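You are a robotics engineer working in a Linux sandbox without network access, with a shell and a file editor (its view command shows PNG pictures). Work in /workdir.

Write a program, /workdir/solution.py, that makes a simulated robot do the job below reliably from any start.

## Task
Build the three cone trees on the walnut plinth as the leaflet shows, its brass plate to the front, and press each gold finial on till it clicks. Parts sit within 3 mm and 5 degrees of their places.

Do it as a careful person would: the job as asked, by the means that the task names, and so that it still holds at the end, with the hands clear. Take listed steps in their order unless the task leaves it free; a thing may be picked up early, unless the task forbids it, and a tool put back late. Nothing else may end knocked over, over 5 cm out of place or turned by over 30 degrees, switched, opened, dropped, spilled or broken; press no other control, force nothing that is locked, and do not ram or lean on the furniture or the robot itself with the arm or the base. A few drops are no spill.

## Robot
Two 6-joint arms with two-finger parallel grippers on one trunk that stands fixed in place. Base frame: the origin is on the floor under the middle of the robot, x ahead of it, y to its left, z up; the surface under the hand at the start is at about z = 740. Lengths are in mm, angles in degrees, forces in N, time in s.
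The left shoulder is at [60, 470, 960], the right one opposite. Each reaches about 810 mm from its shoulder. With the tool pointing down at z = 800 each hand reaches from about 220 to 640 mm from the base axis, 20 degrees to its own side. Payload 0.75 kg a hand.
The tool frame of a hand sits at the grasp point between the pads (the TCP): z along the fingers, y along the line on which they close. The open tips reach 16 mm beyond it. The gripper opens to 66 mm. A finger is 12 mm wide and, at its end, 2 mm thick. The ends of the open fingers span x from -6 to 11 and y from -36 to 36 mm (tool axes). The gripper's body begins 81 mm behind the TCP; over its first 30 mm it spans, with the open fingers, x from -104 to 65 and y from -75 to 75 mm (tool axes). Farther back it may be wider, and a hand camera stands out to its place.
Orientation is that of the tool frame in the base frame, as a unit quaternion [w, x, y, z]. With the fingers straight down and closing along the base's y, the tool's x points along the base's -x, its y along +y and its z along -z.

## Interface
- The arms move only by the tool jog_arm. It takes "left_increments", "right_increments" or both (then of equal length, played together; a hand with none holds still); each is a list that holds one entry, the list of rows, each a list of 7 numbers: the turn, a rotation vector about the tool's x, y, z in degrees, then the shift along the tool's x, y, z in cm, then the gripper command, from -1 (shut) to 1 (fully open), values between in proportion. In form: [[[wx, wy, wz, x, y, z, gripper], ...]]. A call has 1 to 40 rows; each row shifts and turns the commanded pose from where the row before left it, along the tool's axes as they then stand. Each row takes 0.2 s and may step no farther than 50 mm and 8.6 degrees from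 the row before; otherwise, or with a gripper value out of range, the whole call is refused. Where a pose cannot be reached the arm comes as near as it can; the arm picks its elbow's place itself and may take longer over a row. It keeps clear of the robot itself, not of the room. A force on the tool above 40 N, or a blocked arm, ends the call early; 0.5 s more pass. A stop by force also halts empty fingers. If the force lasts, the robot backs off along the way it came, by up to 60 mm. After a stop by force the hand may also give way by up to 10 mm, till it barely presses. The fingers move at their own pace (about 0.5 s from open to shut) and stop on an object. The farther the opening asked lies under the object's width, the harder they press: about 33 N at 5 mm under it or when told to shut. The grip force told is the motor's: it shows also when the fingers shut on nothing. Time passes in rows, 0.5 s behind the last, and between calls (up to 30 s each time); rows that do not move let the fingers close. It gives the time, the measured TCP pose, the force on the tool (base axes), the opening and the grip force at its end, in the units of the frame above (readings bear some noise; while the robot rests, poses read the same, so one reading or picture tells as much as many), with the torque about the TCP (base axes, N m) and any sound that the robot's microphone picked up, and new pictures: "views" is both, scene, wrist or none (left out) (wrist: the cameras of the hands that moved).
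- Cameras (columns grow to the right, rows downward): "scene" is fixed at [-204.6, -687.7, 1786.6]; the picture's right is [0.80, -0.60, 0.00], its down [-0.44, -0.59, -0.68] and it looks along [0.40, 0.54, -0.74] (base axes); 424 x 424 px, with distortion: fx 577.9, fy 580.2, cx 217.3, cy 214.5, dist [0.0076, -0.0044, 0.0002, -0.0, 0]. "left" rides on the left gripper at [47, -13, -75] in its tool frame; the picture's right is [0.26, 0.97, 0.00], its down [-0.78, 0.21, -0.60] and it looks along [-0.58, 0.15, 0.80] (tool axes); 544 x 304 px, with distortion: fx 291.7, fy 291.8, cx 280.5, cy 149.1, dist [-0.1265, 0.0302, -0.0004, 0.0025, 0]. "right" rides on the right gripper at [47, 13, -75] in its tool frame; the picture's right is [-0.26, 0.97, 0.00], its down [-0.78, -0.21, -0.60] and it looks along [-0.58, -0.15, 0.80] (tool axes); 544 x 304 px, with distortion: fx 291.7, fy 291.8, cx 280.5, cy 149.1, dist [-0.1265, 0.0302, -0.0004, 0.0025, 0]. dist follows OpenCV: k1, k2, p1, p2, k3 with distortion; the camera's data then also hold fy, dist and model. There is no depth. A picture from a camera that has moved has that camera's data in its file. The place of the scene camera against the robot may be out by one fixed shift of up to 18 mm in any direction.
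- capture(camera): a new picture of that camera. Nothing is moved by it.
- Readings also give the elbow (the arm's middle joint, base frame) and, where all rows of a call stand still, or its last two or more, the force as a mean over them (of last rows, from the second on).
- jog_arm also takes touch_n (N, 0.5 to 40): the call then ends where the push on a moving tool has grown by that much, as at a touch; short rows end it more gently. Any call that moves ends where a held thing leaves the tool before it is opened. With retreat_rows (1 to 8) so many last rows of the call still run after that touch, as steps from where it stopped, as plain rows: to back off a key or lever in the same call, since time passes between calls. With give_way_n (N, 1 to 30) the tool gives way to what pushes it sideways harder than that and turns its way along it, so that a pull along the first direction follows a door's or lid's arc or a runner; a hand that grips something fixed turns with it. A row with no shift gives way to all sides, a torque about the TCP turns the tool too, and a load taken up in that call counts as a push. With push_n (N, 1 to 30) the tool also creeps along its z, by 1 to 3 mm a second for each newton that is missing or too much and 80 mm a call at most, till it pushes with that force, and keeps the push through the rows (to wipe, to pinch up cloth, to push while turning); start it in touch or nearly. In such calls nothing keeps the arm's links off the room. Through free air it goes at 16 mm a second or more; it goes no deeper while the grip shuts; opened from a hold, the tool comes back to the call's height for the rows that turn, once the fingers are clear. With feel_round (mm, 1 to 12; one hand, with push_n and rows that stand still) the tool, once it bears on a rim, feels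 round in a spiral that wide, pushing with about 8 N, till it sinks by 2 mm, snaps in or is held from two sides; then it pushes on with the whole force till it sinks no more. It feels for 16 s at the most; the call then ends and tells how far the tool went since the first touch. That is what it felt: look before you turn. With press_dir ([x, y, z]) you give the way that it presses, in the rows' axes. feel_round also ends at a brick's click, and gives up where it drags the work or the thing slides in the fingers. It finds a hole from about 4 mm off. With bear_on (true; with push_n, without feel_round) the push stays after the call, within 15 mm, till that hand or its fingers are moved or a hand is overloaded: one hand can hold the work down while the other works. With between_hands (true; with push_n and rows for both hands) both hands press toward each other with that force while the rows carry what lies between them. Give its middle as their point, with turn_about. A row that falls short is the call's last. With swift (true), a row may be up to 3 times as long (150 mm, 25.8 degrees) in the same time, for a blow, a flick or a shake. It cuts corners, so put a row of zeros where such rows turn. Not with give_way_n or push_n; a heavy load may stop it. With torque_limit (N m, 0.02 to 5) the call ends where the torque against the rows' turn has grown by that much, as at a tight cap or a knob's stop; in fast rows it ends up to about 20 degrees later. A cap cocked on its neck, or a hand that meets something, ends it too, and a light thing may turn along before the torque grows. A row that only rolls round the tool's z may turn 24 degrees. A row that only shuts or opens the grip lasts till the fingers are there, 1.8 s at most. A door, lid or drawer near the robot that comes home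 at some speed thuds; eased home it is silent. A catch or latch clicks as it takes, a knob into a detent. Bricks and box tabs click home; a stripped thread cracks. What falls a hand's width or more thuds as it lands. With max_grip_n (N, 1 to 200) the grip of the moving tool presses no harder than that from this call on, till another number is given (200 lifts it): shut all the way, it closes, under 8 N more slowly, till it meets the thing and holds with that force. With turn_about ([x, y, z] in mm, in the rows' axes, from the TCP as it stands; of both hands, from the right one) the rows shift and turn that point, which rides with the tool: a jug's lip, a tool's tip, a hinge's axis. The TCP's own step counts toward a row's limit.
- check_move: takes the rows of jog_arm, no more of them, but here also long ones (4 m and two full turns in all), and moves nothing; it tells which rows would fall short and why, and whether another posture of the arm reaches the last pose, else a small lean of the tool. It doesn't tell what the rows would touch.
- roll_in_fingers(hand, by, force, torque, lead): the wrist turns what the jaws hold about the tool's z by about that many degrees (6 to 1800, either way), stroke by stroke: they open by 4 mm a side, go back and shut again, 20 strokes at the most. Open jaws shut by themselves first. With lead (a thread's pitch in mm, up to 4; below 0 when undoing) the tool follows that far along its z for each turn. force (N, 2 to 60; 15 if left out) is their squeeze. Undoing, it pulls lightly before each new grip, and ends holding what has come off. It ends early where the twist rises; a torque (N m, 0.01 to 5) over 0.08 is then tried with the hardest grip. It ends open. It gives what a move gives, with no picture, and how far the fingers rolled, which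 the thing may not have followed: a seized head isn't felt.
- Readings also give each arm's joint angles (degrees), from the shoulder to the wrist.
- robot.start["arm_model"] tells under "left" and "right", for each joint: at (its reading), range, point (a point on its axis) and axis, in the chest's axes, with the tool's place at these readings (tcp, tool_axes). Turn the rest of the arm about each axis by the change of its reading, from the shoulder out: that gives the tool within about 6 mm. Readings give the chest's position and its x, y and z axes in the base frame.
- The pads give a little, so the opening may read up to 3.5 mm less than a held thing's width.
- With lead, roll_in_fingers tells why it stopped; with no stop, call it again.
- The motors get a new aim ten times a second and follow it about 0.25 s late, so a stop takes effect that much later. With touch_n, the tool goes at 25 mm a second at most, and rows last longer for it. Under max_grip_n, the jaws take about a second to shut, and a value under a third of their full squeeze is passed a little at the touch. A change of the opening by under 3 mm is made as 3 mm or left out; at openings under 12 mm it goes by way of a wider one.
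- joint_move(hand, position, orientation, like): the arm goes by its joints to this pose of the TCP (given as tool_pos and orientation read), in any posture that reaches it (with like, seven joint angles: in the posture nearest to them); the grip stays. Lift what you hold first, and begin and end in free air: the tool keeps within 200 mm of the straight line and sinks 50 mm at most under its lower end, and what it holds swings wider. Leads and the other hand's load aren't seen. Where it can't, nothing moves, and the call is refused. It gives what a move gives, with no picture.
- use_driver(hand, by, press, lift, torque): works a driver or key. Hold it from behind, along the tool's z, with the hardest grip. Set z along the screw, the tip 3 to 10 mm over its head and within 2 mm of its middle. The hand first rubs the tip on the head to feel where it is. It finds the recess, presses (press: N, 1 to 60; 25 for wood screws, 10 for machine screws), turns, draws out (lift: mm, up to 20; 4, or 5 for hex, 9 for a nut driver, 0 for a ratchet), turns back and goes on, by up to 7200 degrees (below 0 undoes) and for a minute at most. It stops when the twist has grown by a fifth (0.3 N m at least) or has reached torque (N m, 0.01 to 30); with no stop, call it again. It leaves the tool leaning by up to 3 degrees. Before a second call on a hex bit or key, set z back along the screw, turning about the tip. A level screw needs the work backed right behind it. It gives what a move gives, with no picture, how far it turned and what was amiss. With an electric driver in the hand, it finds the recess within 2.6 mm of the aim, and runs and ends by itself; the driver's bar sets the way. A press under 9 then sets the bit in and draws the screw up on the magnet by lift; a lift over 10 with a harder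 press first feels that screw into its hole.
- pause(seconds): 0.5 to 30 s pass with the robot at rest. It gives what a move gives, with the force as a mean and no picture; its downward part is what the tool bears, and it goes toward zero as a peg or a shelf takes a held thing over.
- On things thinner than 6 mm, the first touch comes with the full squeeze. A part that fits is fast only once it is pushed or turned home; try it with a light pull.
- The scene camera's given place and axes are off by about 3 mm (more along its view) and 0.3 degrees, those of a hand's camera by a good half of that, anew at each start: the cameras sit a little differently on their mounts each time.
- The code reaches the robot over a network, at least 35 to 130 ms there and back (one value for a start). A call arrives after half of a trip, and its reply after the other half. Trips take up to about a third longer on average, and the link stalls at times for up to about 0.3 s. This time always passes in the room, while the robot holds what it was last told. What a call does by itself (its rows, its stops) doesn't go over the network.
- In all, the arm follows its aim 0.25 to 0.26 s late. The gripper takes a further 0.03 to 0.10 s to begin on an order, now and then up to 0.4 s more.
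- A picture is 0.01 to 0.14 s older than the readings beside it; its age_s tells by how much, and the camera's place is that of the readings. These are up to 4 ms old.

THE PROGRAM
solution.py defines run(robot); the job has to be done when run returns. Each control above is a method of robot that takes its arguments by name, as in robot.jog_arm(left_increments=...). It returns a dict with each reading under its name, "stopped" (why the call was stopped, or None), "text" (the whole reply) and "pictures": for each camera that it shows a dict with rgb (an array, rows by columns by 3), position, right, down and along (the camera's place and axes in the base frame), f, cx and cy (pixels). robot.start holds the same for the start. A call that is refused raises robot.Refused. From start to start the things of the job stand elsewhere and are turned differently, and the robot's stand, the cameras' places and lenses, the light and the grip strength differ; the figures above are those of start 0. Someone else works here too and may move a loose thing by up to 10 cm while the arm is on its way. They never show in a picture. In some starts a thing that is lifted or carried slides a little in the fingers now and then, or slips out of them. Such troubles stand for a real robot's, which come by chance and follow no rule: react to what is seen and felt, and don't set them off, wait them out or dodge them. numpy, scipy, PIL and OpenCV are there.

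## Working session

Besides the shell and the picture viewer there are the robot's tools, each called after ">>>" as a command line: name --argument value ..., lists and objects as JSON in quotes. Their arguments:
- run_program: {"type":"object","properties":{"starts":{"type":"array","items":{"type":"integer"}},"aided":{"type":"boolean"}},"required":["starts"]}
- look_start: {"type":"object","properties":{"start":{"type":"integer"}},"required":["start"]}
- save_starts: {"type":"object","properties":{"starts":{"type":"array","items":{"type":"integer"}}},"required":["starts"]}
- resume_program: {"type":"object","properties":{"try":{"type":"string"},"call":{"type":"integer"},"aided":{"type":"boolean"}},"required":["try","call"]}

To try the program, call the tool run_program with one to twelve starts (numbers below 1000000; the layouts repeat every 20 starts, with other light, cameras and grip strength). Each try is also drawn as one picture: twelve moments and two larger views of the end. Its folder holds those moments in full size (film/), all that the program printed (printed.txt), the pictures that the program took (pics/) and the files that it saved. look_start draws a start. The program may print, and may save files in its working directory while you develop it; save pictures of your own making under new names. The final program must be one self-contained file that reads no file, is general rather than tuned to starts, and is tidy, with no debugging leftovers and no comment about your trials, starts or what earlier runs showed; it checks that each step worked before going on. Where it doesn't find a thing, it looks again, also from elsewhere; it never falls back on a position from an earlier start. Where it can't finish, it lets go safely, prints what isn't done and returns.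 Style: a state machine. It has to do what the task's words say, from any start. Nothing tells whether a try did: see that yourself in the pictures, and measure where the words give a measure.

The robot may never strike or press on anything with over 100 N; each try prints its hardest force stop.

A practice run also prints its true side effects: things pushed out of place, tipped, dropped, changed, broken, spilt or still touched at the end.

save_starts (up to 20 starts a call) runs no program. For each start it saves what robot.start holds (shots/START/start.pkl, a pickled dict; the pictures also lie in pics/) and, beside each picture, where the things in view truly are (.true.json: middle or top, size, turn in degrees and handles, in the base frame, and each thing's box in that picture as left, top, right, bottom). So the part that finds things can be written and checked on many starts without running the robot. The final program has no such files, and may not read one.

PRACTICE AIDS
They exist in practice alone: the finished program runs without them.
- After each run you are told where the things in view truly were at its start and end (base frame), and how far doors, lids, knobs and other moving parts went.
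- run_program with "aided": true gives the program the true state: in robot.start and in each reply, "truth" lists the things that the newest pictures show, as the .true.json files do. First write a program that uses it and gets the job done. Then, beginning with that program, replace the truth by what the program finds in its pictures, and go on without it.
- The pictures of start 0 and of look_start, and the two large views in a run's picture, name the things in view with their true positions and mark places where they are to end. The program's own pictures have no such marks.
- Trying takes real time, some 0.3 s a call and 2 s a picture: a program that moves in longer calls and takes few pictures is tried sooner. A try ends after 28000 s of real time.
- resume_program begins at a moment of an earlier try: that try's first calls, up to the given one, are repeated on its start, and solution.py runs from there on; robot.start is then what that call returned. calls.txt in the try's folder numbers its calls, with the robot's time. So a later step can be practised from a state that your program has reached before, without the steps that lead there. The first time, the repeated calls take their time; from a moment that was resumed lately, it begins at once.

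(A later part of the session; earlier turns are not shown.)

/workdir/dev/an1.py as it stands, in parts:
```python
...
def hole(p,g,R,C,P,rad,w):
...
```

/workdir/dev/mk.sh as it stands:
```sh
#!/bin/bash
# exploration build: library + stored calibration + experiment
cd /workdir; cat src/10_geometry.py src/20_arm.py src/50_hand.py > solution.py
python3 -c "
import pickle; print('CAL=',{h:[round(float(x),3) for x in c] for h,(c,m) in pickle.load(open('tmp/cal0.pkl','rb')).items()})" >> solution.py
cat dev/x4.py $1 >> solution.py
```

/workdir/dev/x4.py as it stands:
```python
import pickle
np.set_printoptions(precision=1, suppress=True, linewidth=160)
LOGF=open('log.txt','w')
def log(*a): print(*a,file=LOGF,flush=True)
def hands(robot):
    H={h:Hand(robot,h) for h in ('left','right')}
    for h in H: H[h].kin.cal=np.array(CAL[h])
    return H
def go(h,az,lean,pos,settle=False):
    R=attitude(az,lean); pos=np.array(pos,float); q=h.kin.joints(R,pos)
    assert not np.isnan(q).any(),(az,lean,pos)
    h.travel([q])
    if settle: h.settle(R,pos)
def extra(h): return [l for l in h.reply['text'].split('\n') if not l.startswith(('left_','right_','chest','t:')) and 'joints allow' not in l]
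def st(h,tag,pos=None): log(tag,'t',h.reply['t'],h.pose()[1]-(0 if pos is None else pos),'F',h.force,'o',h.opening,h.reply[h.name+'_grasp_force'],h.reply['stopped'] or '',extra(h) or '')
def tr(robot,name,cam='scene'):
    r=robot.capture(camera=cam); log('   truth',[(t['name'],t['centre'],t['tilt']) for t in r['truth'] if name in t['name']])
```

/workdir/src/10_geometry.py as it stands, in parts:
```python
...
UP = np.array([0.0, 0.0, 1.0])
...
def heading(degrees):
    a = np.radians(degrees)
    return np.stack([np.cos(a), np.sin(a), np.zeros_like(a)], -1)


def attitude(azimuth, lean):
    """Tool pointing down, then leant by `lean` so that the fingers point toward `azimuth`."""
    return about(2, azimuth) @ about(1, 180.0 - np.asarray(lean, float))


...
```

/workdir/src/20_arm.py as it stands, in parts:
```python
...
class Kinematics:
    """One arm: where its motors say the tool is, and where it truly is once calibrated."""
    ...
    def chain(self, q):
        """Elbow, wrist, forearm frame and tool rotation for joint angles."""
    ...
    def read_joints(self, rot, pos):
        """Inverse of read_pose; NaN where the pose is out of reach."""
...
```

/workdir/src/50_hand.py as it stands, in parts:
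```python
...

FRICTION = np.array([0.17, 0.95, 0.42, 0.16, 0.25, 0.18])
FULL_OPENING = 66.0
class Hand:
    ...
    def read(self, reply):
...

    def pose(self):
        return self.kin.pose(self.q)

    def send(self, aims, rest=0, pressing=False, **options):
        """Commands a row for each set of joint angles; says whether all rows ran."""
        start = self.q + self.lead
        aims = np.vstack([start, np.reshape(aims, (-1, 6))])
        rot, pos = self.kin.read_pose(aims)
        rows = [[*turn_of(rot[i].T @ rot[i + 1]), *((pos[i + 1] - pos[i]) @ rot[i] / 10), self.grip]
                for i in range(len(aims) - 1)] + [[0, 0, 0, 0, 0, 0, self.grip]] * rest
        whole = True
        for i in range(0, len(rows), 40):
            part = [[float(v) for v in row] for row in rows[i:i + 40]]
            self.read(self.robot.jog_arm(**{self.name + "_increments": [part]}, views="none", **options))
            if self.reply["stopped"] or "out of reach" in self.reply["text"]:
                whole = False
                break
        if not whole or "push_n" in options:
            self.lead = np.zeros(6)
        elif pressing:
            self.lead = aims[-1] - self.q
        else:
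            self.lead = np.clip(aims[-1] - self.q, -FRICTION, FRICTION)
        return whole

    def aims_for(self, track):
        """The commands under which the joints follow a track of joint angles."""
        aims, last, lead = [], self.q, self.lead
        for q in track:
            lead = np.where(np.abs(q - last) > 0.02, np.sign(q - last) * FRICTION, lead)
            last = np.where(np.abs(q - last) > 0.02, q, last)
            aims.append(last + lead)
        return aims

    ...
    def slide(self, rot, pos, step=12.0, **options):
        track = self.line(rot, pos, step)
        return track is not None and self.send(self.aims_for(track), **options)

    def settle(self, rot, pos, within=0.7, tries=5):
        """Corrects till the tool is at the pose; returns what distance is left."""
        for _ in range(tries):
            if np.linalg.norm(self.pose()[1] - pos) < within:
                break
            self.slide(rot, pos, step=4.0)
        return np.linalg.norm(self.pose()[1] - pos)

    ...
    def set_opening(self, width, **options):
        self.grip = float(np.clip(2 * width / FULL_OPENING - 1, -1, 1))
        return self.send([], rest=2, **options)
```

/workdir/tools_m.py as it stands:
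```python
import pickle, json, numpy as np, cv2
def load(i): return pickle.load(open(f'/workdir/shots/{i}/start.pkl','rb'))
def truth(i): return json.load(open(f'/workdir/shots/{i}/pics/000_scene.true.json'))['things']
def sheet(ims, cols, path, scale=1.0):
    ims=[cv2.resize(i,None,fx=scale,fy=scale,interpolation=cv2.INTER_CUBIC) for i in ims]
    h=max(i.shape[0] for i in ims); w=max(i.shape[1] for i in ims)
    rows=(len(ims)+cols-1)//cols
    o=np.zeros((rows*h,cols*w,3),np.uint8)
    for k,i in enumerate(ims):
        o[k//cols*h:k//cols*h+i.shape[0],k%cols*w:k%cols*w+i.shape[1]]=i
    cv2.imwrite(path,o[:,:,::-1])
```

```bash
cd /workdir && python3 - <<'E'
import re
s=open('src/50_hand.py').read()
s=s.replace('''    def pose(self):
        return self.kin.pose(self.q)
''','''    def pose(self):
        return self.kin.pose(self.q)

    def friction(self, q):
        """The shoulder's friction grows with the arm's reach."""
        reach = np.linalg.norm((self.kin.chain(q)[1] - self.kin.shoulder)[:2])
        return FRICTION + np.array([0, 0.00163 * reach, 0, 0, 0, 0])
''').replace('FRICTION = np.array([0.17, 0.95,','FRICTION = np.array([0.17, 0.37,').replace('np.clip(aims[-1] - self.q, -FRICTION, FRICTION)','np.clip(aims[-1] - self.q, -self.friction(self.q), self.friction(self.q))').replace('np.sign(q - last) * FRICTION','np.sign(q - last) * self.friction(q)')
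open('src/50_hand.py','w').write(s)
E
cat >> dev/x4.py <<'E'
class Hold:
    def __init__(s,h,az,lean,foot,G,zt,w,back=0,grip=200,up=40):
        s.h=h; s.R=R=attitude(az,lean); foot=np.array(foot,float); P=foot+[0,0,G]-R@[3,0,zt]
        h.set_opening(w); B=-heading(az)*back
        go(h,az,lean,P*[1,1,0]+B+[0,0,1000]); h.slide(R,P+B+[0,0,25]); h.slide(R,P+[0,0,8],step=6); h.slide(R,P); h.settle(R,P,1.2,2)
        h.set_opening(0,max_grip_n=grip); h.send([],rest=4); st(h,'shut',P)
        a,b=h.pose(); s.foot=(foot-b)@a; s.foot[1]=(np.array([0,0,0])-(a.T@UP)*G)[1]
        h.slide(R,b+[0,0,up],step=5); h.slide(R,b*[1,1,0]+[0,0,1000])
    def at(s):
        a,b=s.h.pose(); return b+a@s.foot
    def to(s,p,**k):
        ok=s.h.slide(s.R,np.array(p)-s.R@s.foot,**k)
        if not ok: log('   !!slide',extra(s.h))
    def over(s,az,lean,p):
        s.R=attitude(az,lean); P=np.array(p)-s.R@s.foot; go(s.h,az,lean,P*[1,1,0]+[0,0,max(1000,P[2])]); s.to(p)
    def peck(s,T,depth=5):
        T=np.array(T,float); s.to(T+[0,0,17])
        for z in (8,3): s.to(T+[0,0,z])
        e=[s.at()-T]
        for z in (-1,-3,-depth): s.to(T+[0,0,z],step=3,pressing=z<-1); e.append(s.at()-T)
        log('  peck',*e,s.h.force); return e[-1][2]<-depth+2
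E
cat > dev/e11.py <<'E'
def run(robot):
    H=hands(robot); r=H['right']; l=H['left']; rng=np.random.default_rng(1)
    go(l,-80,20,[350,130,900]); hole=np.array([355,-115,774.])
    g=Hold(r,5,35,[490,-10,746],50,5,30,back=45,up=50); tr(robot,'short rod','right'); g.over(5,35,hole+[0,0,30])
    for k in range(8):
        if g.peck(hole): break
    else: return
    for d in (10,15,19,22,25,28):
        g.to(hole-[0,0,d],step=3,pressing=True); log('  push',d,g.at()-hole,r.force,extra(r))
    tr(robot,'short rod','left')
    if (g.at()-hole)[2]>-14: return
    g.to(g.at()); r.set_opening(30); r.slide(g.R,r.pose()[1]+[-45,0,20]); tr(robot,'short rod','left'); r.slide(g.R,r.pose()[1]+[0,0,150])
    top=hole+[0,0,(g.h and 151.5)-22]
    g=Hold(r,5,35,[246,-101,746],24,5,55); tr(robot,'spool','right'); g.over(5,35,top+[0,0,30]); robot.capture(camera='right')
    g.peck(top,7); robot.capture(camera='right'); robot.capture(camera='left')
    for k in range(8):
        for d in (10,13,16,19):
            g.to(top-[0,0,d],step=3,pressing=d>13); log('  push',d,g.at()-top,r.force,extra(r))
        if (g.at()-top)[2]<-16: break
        g.to(top-[0,0,5])
    else: return
    for z in np.arange(top[2]-30,774,-15).tolist()+[776,773]:
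        g.to([*hole[:2],z],step=5); log('  down',z,g.at()-hole,r.force,extra(r))
    r.set_opening(55); r.slide(g.R,r.pose()[1]+[-45,0,20]); tr(robot,'spool','left'); tr(robot,'short rod','right'); r.slide(g.R,r.pose()[1]+[0,0,150]); go(r,0,0,[300,-350,1000])
E
dev/mk.sh dev/e11.py
```

```text
(no output)
```

>>> run_program --starts '[0]' --aided true

```text
start 0: the program ran to its end; ended at 101 s after 75 calls; force stops 2, the hardest at 43 N; side effects: none; picture: runs/013_start0/film.png
truly, at the start (base frame, mm): medium rod middle [490.0, -80.0, 832.0], turned -90.0 degrees; wooden spool middle [259.0, 13.0, 763.0], turned -100.0 degrees; medium disc middle [240.0, 235.0, 756.0], turned -90.0 degrees; striped tree cone middle [347.0, -242.0, 796.0], turned -167.0 degrees; daisy collar middle [484.0, 386.0, 756.0], turned -136.0 degrees; wooden spool middle [538.0, 3.0, 763.0], turned 129.0 degrees; large disc middle [481.0, 213.0, 756.0], turned -5.0 degrees; paisley tree cone middle [474.0, -256.0, 806.0], turned -156.0 degrees; daisy collar middle [271.0, 354.0, 756.0], turned -15.0 degrees; short rod middle [490.0, -10.0, 822.0], turned -90.0 degrees; wooden spool middle [246.0, -101.0, 763.0], turned 162.0 degrees; small disc middle [392.0, 371.0, 756.0], turned 144.0 degrees; brocade tree cone middle [240.0, -265.0, 786.0], turned 50.0 degrees; daisy collar middle [288.0, 438.0, 756.0], turned -47.0 degrees; gold finial middle [436.0, -368.0, 757.0], turned 123.0 degrees; gold finial middle [355.0, -380.0, 761.0], turned -90.0 degrees
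truly, at the end (base frame, mm): medium rod middle [490.0, -80.0, 832.0], turned -90.0 degrees; wooden spool middle [259.0, 13.0, 763.0], turned -101.0 degrees; medium disc middle [240.0, 235.0, 756.0], turned -90.0 degrees; striped tree cone middle [347.0, -242.0, 796.0], turned -167.0 degrees; long rod middle [490.0, 60.0, 842.0], turned -90.0 degrees; wooden spool middle [538.0, 3.0, 763.0], turned 129.0 degrees; large disc middle [481.0, 213.0, 756.0], turned -5.0 degrees; paisley tree cone middle [474.0, -256.0, 806.0], turned -156.0 degrees; daisy collar middle [271.0, 354.0, 756.0], turned -15.0 degrees; short rod middle [364.0, -148.0, 828.0], turned -99.0 degrees; wooden spool middle [246.0, -101.0, 763.0], turned 162.0 degrees; small disc middle [392.0, 371.0, 756.0], turned 144.0 degrees; brocade tree cone middle [240.0, -265.0, 786.0], turned 50.0 degrees; daisy collar middle [288.0, 438.0, 756.0], turned -47.0 degrees; gold finial middle [436.0, -368.0, 757.0], turned 123.0 degrees; gold finial middle [355.0, -380.0, 761.0], turned -90.0 degrees
```

```bash
cd /workdir && cat runs/013_start0/log.txt
```

```text
shut t 18.2 [-1.  -0.1 -1.5] F [ 6.3  8.4 -0.1] o 8.2 32.7  
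   truth [('short rod', [488.0, -11.0, 1017.0], 0)]
  peck [0.3 1.8 2.8] [ 1.2  1.5 -1.2] [-0.  -0.2 -2.4] [-0.4 -0.1 -5.1] [-0.1  1.3  3.7]
  push 10 [ -0.2   0.1 -10. ] [-1.5  1.2  3.8] []
  push 15 [ -0.2   0.3 -15.5] [-1.3  1.4  4.4] []
  push 19 [ -0.1   0.2 -19.3] [-0.6  1.4  3.4] []
  push 22 [ -0.    0.1 -22.5] [-0.1  1.5  3.3] []
  push 25 [  0.6   0.3 -22.7] [-3.6 -3.2  8.1] []
  push 28 [  1.5   1.  -22.7] [-5.2 -3.3 13.6] []
   truth [('short rod', [355.0, -115.0, 828.0], 0)]
   truth [('short rod', [355.0, -115.0, 828.0], 0)]
shut t 61.1 [-2.2  1.7 33.1] F [ 0.2 -1.6  2.4] o 0.0 26.2  
   truth [('wooden spool', [259.0, 13.0, 763.0], 0), ('wooden spool', [538.0, 3.0, 763.0], 0), ('wooden spool', [246.0, -101.0, 763.0], 0)]
  peck [-0.1  0.7  0.9] [ 0.8  0.6 -2.7] [-0.2 -0.3 -6.4] [  0.7  -0.2 -10.4] [1.1 0.9 3.1]
  push 10 [  0.7  -0.6 -12.5] [-4. -6.  0.] []
  push 13 [ -0.1  -0.4 -14.5] [-2.9 -7.  -1.3] []
  push 16 [ -0.6   0.8 -17.2] [0.3 0.6 4.2] []
  push 19 [ -0.9   0.7 -18. ] [ 3.7  7.1 -0.9] []
  down 873.5 [ 0.5  1.8 99.4] [-0.7  2.   3.8] []
  down 858.5 [ 0.4  0.7 85.9] [1.  1.9 6.7] []
  down 843.5 [ 4.3  4.3 85.4] [-4.1  0.7 26.2] []
   !!slide ['stops so far: 1, the hardest at 43 N', 'stopped in row 6 (right hand): the force on the tool passed its limit at 43 N (the readings are from after the stop); the commanded pose is now the measured one']
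  down 828.5 [ 5.2  6.7 86.3] [-1.2 -0.6 -0.7] ['stops so far: 1, the hardest at 43 N', 'stopped in row 6 (right hand): the force on the tool passed its limit at 43 N (the readings are from after the stop); the commanded pose is now the measured one']
   !!slide ['stops so far: 2, the hardest at 43 N', 'stopped in row 9 (right hand): the force on the tool passed its limit at 40 N (the readings are from after the stop); the commanded pose is now the measured one']
  down 813.5 [ 5.9  6.6 65.1] [ 1.5  2.5 -4.6] ['stops so far: 2, the hardest at 43 N', 'stopped in row 9 (right hand): the force on the tool passed its limit at 40 N (the readings are from after the stop); the commanded pose is now the measured one']
  down 798.5 [ 5.2  9.  43.2] [-0.2  5.7  8.1] ['stops so far: 2, the hardest at 43 N']
  down 783.5 [-2.4 -0.4  6.6] [-0.7  3.3  5.2] ['stops so far: 2, the hardest at 43 N']
  down 776 [-2.6  0.1 -1.7] [-2.1  3.4  6.1] ['stops so far: 2, the hardest at 43 N']
  down 773 [-1.3 -0.2 -1.9] [-2.7  3.2  5.1] ['stops so far: 2, the hardest at 43 N']
   truth [('wooden spool', [259.0, 13.0, 763.0], 0), ('wooden spool', [538.0, 3.0, 763.0], 0), ('wooden spool', [246.0, -101.0, 763.0], 0)]
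   truth [('short rod', [364.0, -148.0, 828.0], 0)]
```

```bash
cd /workdir
python3 - <<'E'
s=open('dev/e11.py').read()
s=s.replace("g=Hold(r,5,35,[246,-101,746],24,5,55); tr(robot,'spool','right');","g=Hold(r,70,35,[246,-101,746],24,5,55); tr(robot,'spool','right'); assert r.opening>20;")
s=s.replace("        g.to([*hole[:2],z],step=5); log('  down',z,g.at()-hole,r.force,extra(r))\n","        g.to([*hole[:2],z],step=5); log('  down',z,g.at()-hole,r.force,extra(r)); assert g.at()[2]<z+5\n")
s+='''    go(l,-70,35,[392,371,1000]); g=Hold(l,-60,35,[392,371,746],15,10,40); tr(robot,'small disc','left'); assert l.opening>15; g.over(-25,35,top+[0,0,30]); robot.capture(camera='left')
    g.peck(top,7); robot.capture(camera='left')
    for k in range(8):
        for d in (10,13,16,19):
            g.to(top-[0,0,d],step=3,pressing=d>13); log('  push',d,g.at()-top,l.force,extra(l))
        if (g.at()-top)[2]<-16: break
        g.to(top-[0,0,5])
    else: return
    for z in np.arange(top[2]-30,808,-15).tolist()+[810,807]:
        g.to([*hole[:2],z],step=5); log('  down',z,g.at()-hole,l.force,extra(l)); assert g.at()[2]<z+5
    l.set_opening(40); l.slide(g.R,l.pose()[1]+[-45,20,20]); tr(robot,'disc','left'); tr(robot,'short rod','left'); l.slide(g.R,l.pose()[1]+[0,0,150]); go(l,-80,20,[350,130,950])
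'''
open('dev/e11.py','w').write(s)
E
dev/mk.sh dev/e11.py
```

```text
(no output)
```

>>> run_program --starts '[0]' --aided true

```text
start 0: the program crashed; ended at 59 s after 40 calls; force stops 0; side effects: none; picture: runs/014_start0/film.png
truly, at the start (base frame, mm): medium rod middle [490.0, -80.0, 832.0], turned -90.0 degrees; wooden spool middle [259.0, 13.0, 763.0], turned -100.0 degrees; medium disc middle [240.0, 235.0, 756.0], turned -90.0 degrees; striped tree cone middle [347.0, -242.0, 796.0], turned -167.0 degrees; daisy collar middle [484.0, 386.0, 756.0], turned -136.0 degrees; wooden spool middle [538.0, 3.0, 763.0], turned 129.0 degrees; large disc middle [481.0, 213.0, 756.0], turned -5.0 degrees; paisley tree cone middle [474.0, -256.0, 806.0], turned -156.0 degrees; daisy collar middle [271.0, 354.0, 756.0], turned -15.0 degrees; short rod middle [490.0, -10.0, 822.0], turned -90.0 degrees; wooden spool middle [246.0, -101.0, 763.0], turned 162.0 degrees; small disc middle [392.0, 371.0, 756.0], turned 144.0 degrees; brocade tree cone middle [240.0, -265.0, 786.0], turned 50.0 degrees; daisy collar middle [288.0, 438.0, 756.0], turned -47.0 degrees; gold finial middle [436.0, -368.0, 757.0], turned 123.0 degrees; gold finial middle [355.0, -380.0, 761.0], turned -90.0 degrees
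truly, at the end (base frame, mm): medium rod middle [490.0, -80.0, 832.0], turned -90.0 degrees; wooden spool middle [259.0, 13.0, 763.0], turned -100.0 degrees; medium disc middle [240.0, 235.0, 756.0], turned -90.0 degrees; striped tree cone middle [347.0, -242.0, 796.0], turned -167.0 degrees; long rod middle [490.0, 60.0, 842.0], turned -90.0 degrees; wooden spool middle [538.0, 3.0, 763.0], turned 129.0 degrees; large disc middle [481.0, 213.0, 756.0], turned -5.0 degrees; paisley tree cone middle [474.0, -256.0, 806.0], turned -156.0 degrees; daisy collar middle [271.0, 354.0, 756.0], turned -15.0 degrees; short rod middle [356.0, -114.0, 828.0], turned -92.0 degrees; wooden spool middle [246.0, -101.0, 763.0], turned 162.0 degrees; small disc middle [392.0, 371.0, 756.0], turned 144.0 degrees; daisy collar middle [288.0, 438.0, 756.0], turned -47.0 degrees; gold finial middle [436.0, -368.0, 757.0], turned 123.0 degrees; gold finial middle [355.0, -380.0, 761.0], turned -90.0 degrees; gold finial middle [265.0, -380.0, 761.0], turned -90.0 degrees
Traceback (most recent call last):
  File "solution.py", line 319, in run
    g=Hold(r,70,35,[246,-101,746],24,5,55); tr(robot,'spool','right'); assert r.opening>20; g.over(5,35,top+[0,0,30]); robot.capture(camera='right')
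                                                                              ^^^^^^^^^^^^
AssertionError
```

```bash
cd /workdir && cat runs/014_start0/log.txt | cut -c1-200; tail -1 runs/014_start0/calls.txt
```

```text
shut t 18.1 [-0.1  0.3 -1.9] F [ 6.1  8.6 -0.1] o 8.2 32.7  
   truth [('short rod', [489.0, -9.0, 1023.0], 1)]
  peck [-1.  -1.7  0.4] [-1.1 -0.1 -1.6] [-1.   0.2 -2.5] [-0.6 -0.1 -5.1] [-3.1 -6.3  3.4]
  push 10 [ -0.7  -0.1 -10.8] [0.9 2.2 3.6] []
  push 15 [ -1.2   0.1 -15.6] [1.4 1.  4.6] []
  push 19 [ -1.2   0.5 -19.9] [-3.1 -4.9  4.2] []
  push 22 [ -0.8   0.7 -21.8] [-5.6 -8.7  7. ] []
  push 25 [ -0.    0.9 -21.9] [-2.7 -5.4 12.6] []
  push 28 [  1.6   2.2 -22. ] [-7.5 -8.2 14.9] []
   truth [('short rod', [356.0, -114.0, 828.0], 0)]
   truth [('short rod', [356.0, -114.0, 828.0], 0)]
shut t 55.4 [  1.3   0.2 229.9] F [4.4 6.4 0.6] o 0.0 26.2  
   truth [('wooden spool', [259.0, 13.0, 763.0], 0), ('wooden spool', [538.0, 3.0, 763.0], 0), ('wooden spool', [246.0, -101.0, 763.0], 0)]
40 59.3 s capture
```

```bash
cd /workdir && cat > tmp/t.py <<'E'
exec(open('dev/geo.py').read())
for s,p,azs in ((1,[246,-101,770],(30,40,50,70,90,100,110)),(-1,[392,371,765],(-80,-60,-40,-20,0,20,40)),(-1,[355,-115,850],(-40,-30,-20,-10,0))):
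    K=Kinematics(s)
    for az in azs: print(s,az,K.read_joints(attitude(az,35),np.array(p,float)).round(0),K.read_joints(attitude(az,35),np.array([*p[:2],1000.])).round(0))
E
python3 tmp/t.py
```

```text
1 30 [ 74.  27. 126. -89.  24. 128.] [ 74.  -4. 113. -32.  49.  61.]
1 40 [  72.   26.  129. -107.   18.  135.] [ 72.  -6. 115. -26.  43.  47.]
1 50 [  68.   25.  131. -132.   14.  148.] [ 68.  -7. 117. -17.  38.  29.]
1 70 [  61.   25.  132.  154.   12. -162.] [ 61.  -8. 118.   9.  36. -15.]
1 90 [  54.   26.  128.  100.   20. -132.] [ 54.  -5. 115.  29.  45. -52.]
1 100 [  51.   27.  125.   84.   26. -127.] [ 51.  -3. 112.  34.  51. -66.]
1 110 [  49.   29.  122.   72.   32. -125.] [ 49.   0. 108.  36.  58. -77.]
-1 -80 [  -3.   27.  129.   64.   39. -139.] [ -3.  -6. 115.  37.  70. -96.]
-1 -60 [  -0.   24.  137.   90.   30. -144.] [ -0. -13. 123.  36.  57. -77.]
-1 -40 [   6.   21.  143.  126.   24. -158.] [  6. -18. 128.  28.  44. -50.]
-1 -20 [  15.   21.  146.  172.   21. -177.] [ 15. -21. 130.   5.  36.  -8.]
-1 0 [  24.   21.  144. -141.   22.  164.] [ 24. -20. 129. -22.  40.  37.]
-1 20 [  32.   23.  139. -101.   27.  148.] [ 32. -15. 125. -35.  52.  69.]
-1 40 [ 35.  25. 132. -72.  36. 140.] [ 35.  -8. 118. -38.  65.  90.]
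-1 -40 [ 68.  50.  59. -24.  42.  41.] [ 68.  45.  39. -17.  65.  31.]
-1 -30 [ 70.  52.  53. -29.  50.  54.] [ 70.  50.  29. -22.  74.  41.]
-1 -20 [ 71.  57.  45. -31.  59.  63.] [71. nan nan nan nan nan]
-1 -10 [ 72.  63.  32. -33.  70.  69.] [72. nan nan nan nan nan]
-1 0 [73. nan nan nan nan nan] [73. nan nan nan nan nan]
```

```bash
cd /workdir && sed -i "s/Hold(r,70,35,\[246/Hold(r,105,35,[246/; s/go(l,-70,35,\[392,371,1000\]); g=Hold(l,-60,35/g=Hold(l,-80,35/; s/g.over(-25,35/g.over(-32,35/; s/go(l,-80,20,\[350,130,900\])/go(l,-80,20,[350,130,950])/" dev/e11.py && dev/mk.sh dev/e11.py
```

```text
(no output)
```

>>> run_program --starts '[0]' --aided true

```text
start 0: the program crashed; ended at 111 s after 83 calls; force stops 0; side effects: tr spool2 is still touched; picture: runs/015_start0/film.png
truly, at the start (base frame, mm): medium rod middle [490.0, -80.0, 832.0], turned -90.0 degrees; wooden spool middle [259.0, 13.0, 763.0], turned -100.0 degrees; medium disc middle [240.0, 235.0, 756.0], turned -90.0 degrees; striped tree cone middle [347.0, -242.0, 796.0], turned -167.0 degrees; daisy collar middle [484.0, 386.0, 756.0], turned -136.0 degrees; wooden spool middle [538.0, 3.0, 763.0], turned 129.0 degrees; large disc middle [481.0, 213.0, 756.0], turned -5.0 degrees; paisley tree cone middle [474.0, -256.0, 806.0], turned -156.0 degrees; daisy collar middle [271.0, 354.0, 756.0], turned -15.0 degrees; short rod middle [490.0, -10.0, 822.0], turned -90.0 degrees; wooden spool middle [246.0, -101.0, 763.0], turned 162.0 degrees; small disc middle [392.0, 371.0, 756.0], turned 144.0 degrees; brocade tree cone middle [240.0, -265.0, 786.0], turned 50.0 degrees; daisy collar middle [288.0, 438.0, 756.0], turned -47.0 degrees; gold finial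 middle [436.0, -368.0, 757.0], turned 123.0 degrees; gold finial middle [355.0, -380.0, 761.0], turned -90.0 degrees
truly, at the end (base frame, mm): medium rod middle [490.0, -80.0, 832.0], turned -90.0 degrees; wooden spool middle [259.0, 13.0, 763.0], turned -101.0 degrees; medium disc middle [240.0, 235.0, 756.0], turned -90.0 degrees; striped tree cone middle [347.0, -242.0, 796.0], turned -167.0 degrees; daisy collar middle [484.0, 386.0, 756.0], turned -136.0 degrees; long rod middle [490.0, 60.0, 842.0], turned -90.0 degrees; wooden spool middle [538.0, 3.0, 763.0], turned 129.0 degrees; large disc middle [481.0, 213.0, 756.0], turned -5.0 degrees; paisley tree cone middle [474.0, -256.0, 806.0], turned -156.0 degrees; daisy collar middle [271.0, 354.0, 756.0], turned -15.0 degrees; short rod middle [361.0, -110.0, 827.0], turned -101.0 degrees; wooden spool middle [358.0, -111.0, 910.0], turned 55.0 degrees; small disc middle [392.0, 371.0, 756.0], turned 144.0 degrees; brocade tree cone middle [240.0, -265.0, 786.0], turned 50.0 degrees; daisy collar middle [288.0, 438.0, 756.0], turned -47.0 degrees; gold finial middle [436.0, -368.0, 757.0], turned 123.0 degrees
Traceback (most recent call last):
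  File "solution.py", line 328, in run
    g.to([*hole[:2],z],step=5); log('  down',z,g.at()-hole,r.force,extra(r)); assert g.at()[2]<z+5
                                                                                     ^^^^^^^^^^^^^
AssertionError
```

```bash
cd /workdir && cat runs/015_start0/log.txt | cut -c1-200; tail -1 runs/015_start0/calls.txt
```

```text
shut t 16.2 [0.1 0.2 0.4] F [ 0.9  0.9 -0. ] o 8.2 32.7  
   truth [('short rod', [486.0, -11.0, 1013.0], 4)]
  peck [0.4 1.5 3.9] [-0.2  1.7 -0.1] [ 0.6  2.2 -0.2] [ 2.5  2.4 -0.2] [-3.1 -0.8 14.3]
  peck [-0.4  1.2  4.2] [-0.3  0.8 -1.4] [-0.4  1.  -2.3] [-0.3  0.6 -8.2] [-4.9 -6.5  3.4]
  push 10 [  0.3   0.7 -11.8] [1.3 0.  4.3] []
  push 15 [ -0.    0.7 -18.1] [0.6 2.4 3.1] []
  push 19 [  0.1   0.7 -20.7] [-2.8 -5.4  4.2] []
  push 22 [  0.6   1.3 -22.2] [-1.7  0.   8.1] []
  push 25 [  1.4   1.1 -22.2] [-8.  -7.2  9.7] []
  push 28 [  3.4   1.9 -22.4] [-5.2 -3.4 15.1] []
   truth [('short rod', [358.0, -113.0, 828.0], 0)]
   truth [('short rod', [359.0, -113.0, 828.0], 0)]
shut t 67.8 [ 1.1  0.3 -0.1] F [-3.9 -5.   4.2] o 32.5 33.1  
   truth [('wooden spool', [259.0, 13.0, 763.0], 0), ('wooden spool', [538.0, 3.0, 763.0], 0), ('wooden spool', [250.0, -103.0, 987.0], 0)]
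  peck [-0.  -1.1  0.9] [ 0.7  0.3 -0.3] [ 1.1  0.2 -0.5] [ 1.5  1.5 -0.6] [-1.5  0.3 12.3]
  push 10 [ 3.   2.7 -0.8] [-0.2 -1.7 13.9] []
  push 13 [ -1.    1.3 -13.4] [0.8 0.  9. ] []
  push 16 [  0.5   1.6 -14.2] [-2.1 -2.1 16.4] []
  push 19 [  1.    2.8 -14.3] [ 0.1  1.9 18. ] []
  push 10 [ -2.   -0.9 -13.9] [ 3.7  9.1 -0.2] []
  push 13 [  0.6   0.6 -13. ] [-1.8 -2.1  2.1] []
  push 16 [  1.6  -1.6 -13.9] [1.8 3.4 8.2] []
  push 19 [  1.8   0.6 -14. ] [ 1.3  3.4 10.9] []
  push 10 [ 0.2  0.8 -8.2] [ 5.   9.4 -1.3] []
  push 13 [ -1.2  -1.5 -13.6] [0.4 1.9 4.3] []
  push 16 [ -0.1  -0.3 -13.8] [-4.  -4.7  4.1] []
  push 19 [  0.4   0.7 -14.1] [-3.2 -7.6  6.8] []
  push 10 [ 0.5  0.7 -8.2] [-3.3 -5.9  0.8] []
  push 13 [  0.7   0.6 -11.9] [0.3 1.1 4. ] []
  push 16 [  0.6   1.5 -13.8] [0.4 3.5 6.8] []
  push 19 [  1.3   2.7 -13.8] [-0.4  2.2  8.8] []
  push 10 [ 2.7  3.2 -2.5] [0.  2.5 8.7] []
  push 13 [ 3.6  3.2 -4.5] [ 1.4  3.3 14.9] []
  push 16 [  0.   -0.1 -16.4] [-0.3  0.  15.2] []
  push 19 [ -0.    1.  -16.2] [-1.8 -0.6 18.4] []
  down 873.5 [  2.8   5.1 112.6] [-0.6  1.  22.7] []
83 110.9 s jog_arm
```

```bash
cd /workdir && ls runs/015_start0/pics/*.png | tr '\n' ' '; python3 -c "
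import cv2,glob
from tools_m import sheet
f=sorted(glob.glob('runs/015_start0/pics/*.png'))[-4:]
print(f)
sheet([cv2.imread(x)[:,:,::-1] for x in f],2,'tmp/a.png',1.4)"
```

```text
runs/015_start0/pics/000_left.png runs/015_start0/pics/000_right.png runs/015_start0/pics/000_scene.png runs/015_start0/pics/015_right.png runs/015_start0/pics/040_left.png runs/015_start0/pics/044_left.png runs/015_start0/pics/059_right.png runs/015_start0/pics/063_right.png runs/015_start0/pics/071_right.png runs/015_start0/pics/072_left.png ['runs/015_start0/pics/059_right.png', 'runs/015_start0/pics/063_right.png', 'runs/015_start0/pics/071_right.png', 'runs/015_start0/pics/072_left.png']
```

View /workdir/tmp/a.png

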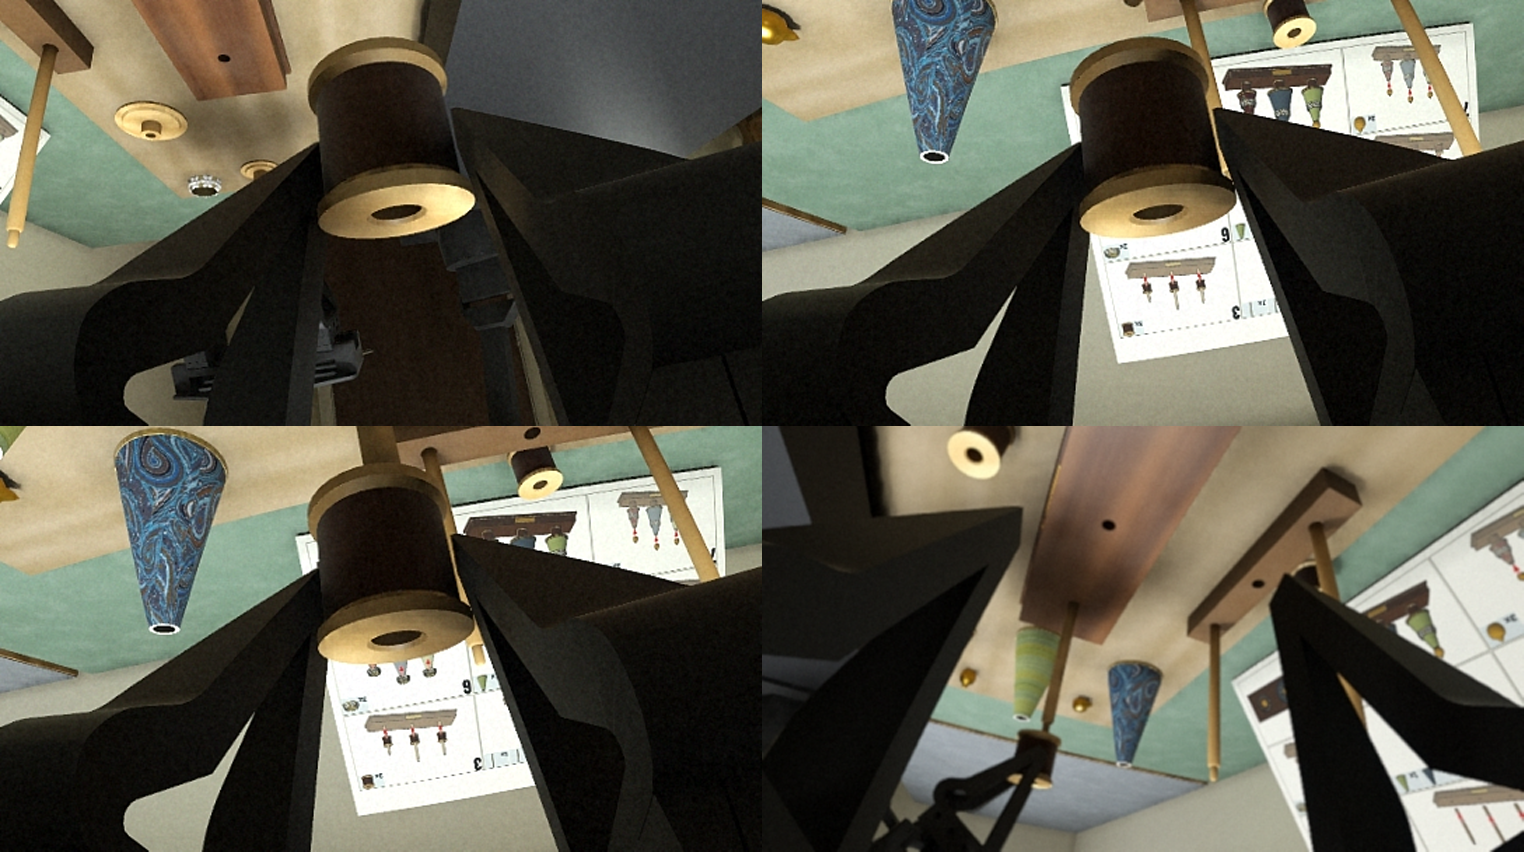

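```bash
cd /workdir
cat > dev/e12.py <<'E'
def run(robot):
    H=hands(robot); r=H['right']; l=H['left']; rng=np.random.default_rng(1)
    go(l,-50,30,[370,150,980])
    g=Hold(r,-15,35,[355,-380,746],11,9,45,up=60); tr(robot,'finial','right'); assert r.opening>15
    top=np.array([490,-10,897.5]); g.over(15,35,top+[0,0,60]); robot.capture(camera='right')
    for k in range(6):
        if g.peck(top,5): break
    else: return
    robot.capture(camera='right'); robot.capture(camera='left')
    for d in range(7,36,2):
        g.to(top-[0,0,d],step=3,pressing=True); log('  push',d,g.at()-top,r.force,extra(r))
        if 'click' in r.reply['text'] or r.force[2]>32: break
    robot.capture(camera='right'); tr(robot,'finial','left')
    g.to(g.at()); r.set_opening(45); r.slide(g.R,r.pose()[1]+[-30,0,40]); tr(robot,'finial','right'); tr(robot,'short rod','left'); r.slide(g.R,r.pose()[1]+[0,0,60])
    g=Hold(r,-10,35,[347,-242,746],80,8,50,grip=12,up=60); tr(robot,'striped','right'); robot.pause(seconds=10); tr(robot,'striped','right'); st(r,'held')
    top=np.array([490,-80,917.5]); g.over(20,35,top+[0,0,25]); tr(robot,'striped','left')
    for z in np.arange(top[2]-10,770,-12):
        g.to([*top[:2],z],step=5); log('  down',z,g.at()-[*top[:2],z],r.force,extra(r))
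        if g.at()[2]>z+5: break
    tr(robot,'striped','left'); robot.capture(camera='right')
    g.to(g.at()); r.set_opening(50); r.slide(g.R,r.pose()[1]+[-50,-15,20]); tr(robot,'striped','right'); r.slide(g.R,r.pose()[1]+[0,0,120])
    g=Hold(l,0,10,[484,386,746],11,9,66,grip=12,up=60); tr(robot,'collar','left'); robot.pause(seconds=10); tr(robot,'collar','left'); st(l,'held')
E
dev/mk.sh dev/e12.py
```

```text
(no output)
```

>>> run_program --starts '[0]' --aided true

```text
start 0: the program ran to its end; ended at 146 s after 94 calls; force stops 0; side effects: tr collar0 is still touched; picture: runs/016_start0/film.png
truly, at the start (base frame, mm): medium rod middle [490.0, -80.0, 832.0], turned -90.0 degrees; wooden spool middle [259.0, 13.0, 763.0], turned -100.0 degrees; medium disc middle [240.0, 235.0, 756.0], turned -90.0 degrees; striped tree cone middle [347.0, -242.0, 796.0], turned -167.0 degrees; daisy collar middle [484.0, 386.0, 756.0], turned -136.0 degrees; wooden spool middle [538.0, 3.0, 763.0], turned 129.0 degrees; large disc middle [481.0, 213.0, 756.0], turned -5.0 degrees; paisley tree cone middle [474.0, -256.0, 806.0], turned -156.0 degrees; daisy collar middle [271.0, 354.0, 756.0], turned -15.0 degrees; short rod middle [490.0, -10.0, 822.0], turned -90.0 degrees; wooden spool middle [246.0, -101.0, 763.0], turned 162.0 degrees; small disc middle [392.0, 371.0, 756.0], turned 144.0 degrees; brocade tree cone middle [240.0, -265.0, 786.0], turned 50.0 degrees; daisy collar middle [288.0, 438.0, 756.0], turned -47.0 degrees; gold finial middle [436.0, -368.0, 757.0], turned 123.0 degrees; gold finial middle [355.0, -380.0, 761.0], turned -90.0 degrees
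truly, at the end (base frame, mm): medium rod middle [490.0, -80.0, 832.0], turned -90.0 degrees; wooden spool middle [259.0, 13.0, 763.0], turned -101.0 degrees; medium disc middle [240.0, 235.0, 756.0], turned -90.0 degrees; striped tree cone middle [490.0, -79.0, 821.0], turned -137.0 degrees; daisy collar middle [481.0, 388.0, 992.0], turned -135.0 degrees; long rod middle [490.0, 60.0, 842.0], turned -90.0 degrees; wooden spool middle [538.0, 3.0, 763.0], turned 129.0 degrees; large disc middle [481.0, 213.0, 756.0], turned -5.0 degrees; paisley tree cone middle [474.0, -256.0, 806.0], turned -156.0 degrees; daisy collar middle [271.0, 354.0, 756.0], turned -15.0 degrees; short rod middle [493.0, -8.0, 822.0], turned -89.0 degrees; wooden spool middle [246.0, -101.0, 763.0], turned 162.0 degrees; small disc middle [392.0, 371.0, 756.0], turned 144.0 degrees; brocade tree cone middle [240.0, -265.0, 786.0], turned 50.0 degrees; daisy collar middle [288.0, 438.0, 756.0], turned -47.0 degrees; gold finial middle [436.0, -368.0, 757.0], turned 123.0 degrees
```

```bash
cd /workdir && cat runs/016_start0/log.txt | cut -c1-200; tail -1 runs/016_start0/calls.txt
```

```text
shut t 15.0 [ 2.4  1.  10. ] F [-3.7 -3.3  4.5] o 21.0 33.4  
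   truth [('gold finial', [436.0, -368.0, 757.0], 90), ('gold finial', [353.0, -379.0, 986.0], 0)]
  peck [-1.  -0.6 -1.3] [-1.5  0.1 -4.2] [ 0.3 -0.9 -5. ] [ 1.7  1.2 -6.3] [-1.  -3.4  1.4]
  push 7 [-0.1  0.1 -7.8] [ 9.8 11.6 -1.8] []
  push 9 [ 0.2 -0.4 -9.1] [ 9.  11.7 -0.3] []
  push 11 [  1.1   0.2 -10.7] [5.3 5.9 8.9] []
  push 13 [  0.5   0.4 -10.6] [-7.3 -8.9  2.4] []
  push 15 [  0.9  -1.  -11.8] [4.1 6.  9.9] ['heard: snap']
  push 17 [  2.7   0.1 -11.7] [-4.8 -4.9  6.8] []
  push 19 [  3.2   1.2 -12. ] [ 4.4  7.  13. ] []
  push 21 [  3.4   1.3 -12. ] [ 0.2 -0.3 12.1] []
  push 23 [  3.7   1.5 -12.1] [ 1.4  2.3 12.5] []
  push 25 [  4.1   1.5 -12.1] [-0.9 -0.7 13.1] []
  push 27 [  4.1   2.8 -12.1] [ -6.3 -10.    8.7] []
  push 29 [  5.1   3.3 -12.4] [ 2.1  1.2 15.5] []
  push 31 [  6.5   2.1 -12.9] [ 0.1  0.8 16.3] []
  push 33 [  6.4   2.2 -13. ] [ 1.4  0.3 15.8] []
  push 35 [  5.7   2.3 -12.8] [-3.9 -6.5 15.8] []
   truth [('gold finial', [436.0, -368.0, 757.0], 90)]
   truth [('gold finial', [436.0, -368.0, 757.0], 90)]
   truth [('short rod', [493.0, -8.0, 822.0], 3)]
shut t 73.1 [-0.9  0.3 -0.7] F [3.  4.7 0.3] o 30.8 9.9  
   truth [('striped tree cone', [347.0, -241.0, 964.0], 0)]
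   truth [('striped tree cone', [347.0, -241.0, 964.0], 0)]
held t 78.7 [ 343.5 -240.4 1000.8] F [ 0.4  0.9 -5.4] o 30.8 10.1  
   truth [('striped tree cone', [492.0, -78.0, 990.0], 0)]
  down 907.5 [-0.3 -1.3 -0.5] [1.6 2.3 3.5] []
  down 895.5 [ 1.3 -1.   1.7] [1.6 0.6 4.5] []
  down 883.5 [0.9 0.2 1.2] [1.7 1.8 3.8] []
  down 871.5 [-0.7 -1.1 -2.1] [1.2 0.3 3.6] []
  down 859.5 [ 0.4 -0.3 -4.2] [0.  0.6 3.4] []
  down 847.5 [-1.   0.4 -3.9] [1.3 0.5 3.7] []
  down 835.5 [-0.2 -0.2 -4.6] [2.4 0.9 3.3] []
  down 823.5 [-1.1 -0.1 -4.2] [0.8 1.9 3.7] []
  down 811.5 [-0.9 -1.4 -4.3] [1.3 1.2 3.3] []
  down 799.5 [-1.3 -1.3 -3.6] [1.8 1.1 3.4] []
  down 787.5 [-0.2 -0.4 -3.5] [2.  1.2 3.1] []
  down 775.5 [-0.2  0.2 -4.1] [2.  1.4 3.4] []
   truth [('striped tree cone', [490.0, -79.0, 822.0], 0)]
   truth [('striped tree cone', [490.0, -79.0, 821.0], 0)]
shut t 128.7 [ 0.1  0.7 -1.4] F [ 6.  -1.3  0. ] o 49.5 9.5  
   truth [('daisy collar', [481.0, 388.0, 992.0], 0), ('daisy collar', [271.0, 354.0, 756.0], 0), ('daisy collar', [288.0, 438.0, 756.0], 0)]
   truth [('daisy collar', [481.0, 388.0, 992.0], 0), ('daisy collar', [271.0, 354.0, 756.0], 0), ('daisy collar', [288.0, 438.0, 756.0], 0)]
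held t 135.5 [ 483.3  388.2 1000.9] F [ 1.4 -0.6 -5.3] o 49.5 10.3  
94 146.2 s capture
```

```bash
cd /workdir && ls runs/016_start0/pics/*.png | sed 's/.*\///' | tr '\n' ' '; python3 -c "
import cv2,glob
from tools_m import sheet
f=sorted(glob.glob('runs/016_start0/pics/*.png'))
f=[f[i] for i in (4,5,6,7,8,10,14,16,18)]
print(f)
sheet([cv2.imread(x)[:,:,::-1] for x in f],3,'tmp/a.png',1.1)"
```

```text
000_left.png 000_right.png 000_scene.png 013_right.png 017_right.png 025_right.png 026_left.png 046_right.png 047_left.png 051_right.png 052_left.png 069_right.png 072_right.png 075_left.png 091_left.png 092_right.png 096_right.png 112_left.png 116_left.png ['runs/016_start0/pics/017_right.png', 'runs/016_start0/pics/025_right.png', 'runs/016_start0/pics/026_left.png', 'runs/016_start0/pics/046_right.png', 'runs/016_start0/pics/047_left.png', 'runs/016_start0/pics/052_left.png', 'runs/016_start0/pics/091_left.png', 'runs/016_start0/pics/096_right.png', 'runs/016_start0/pics/116_left.png']
```

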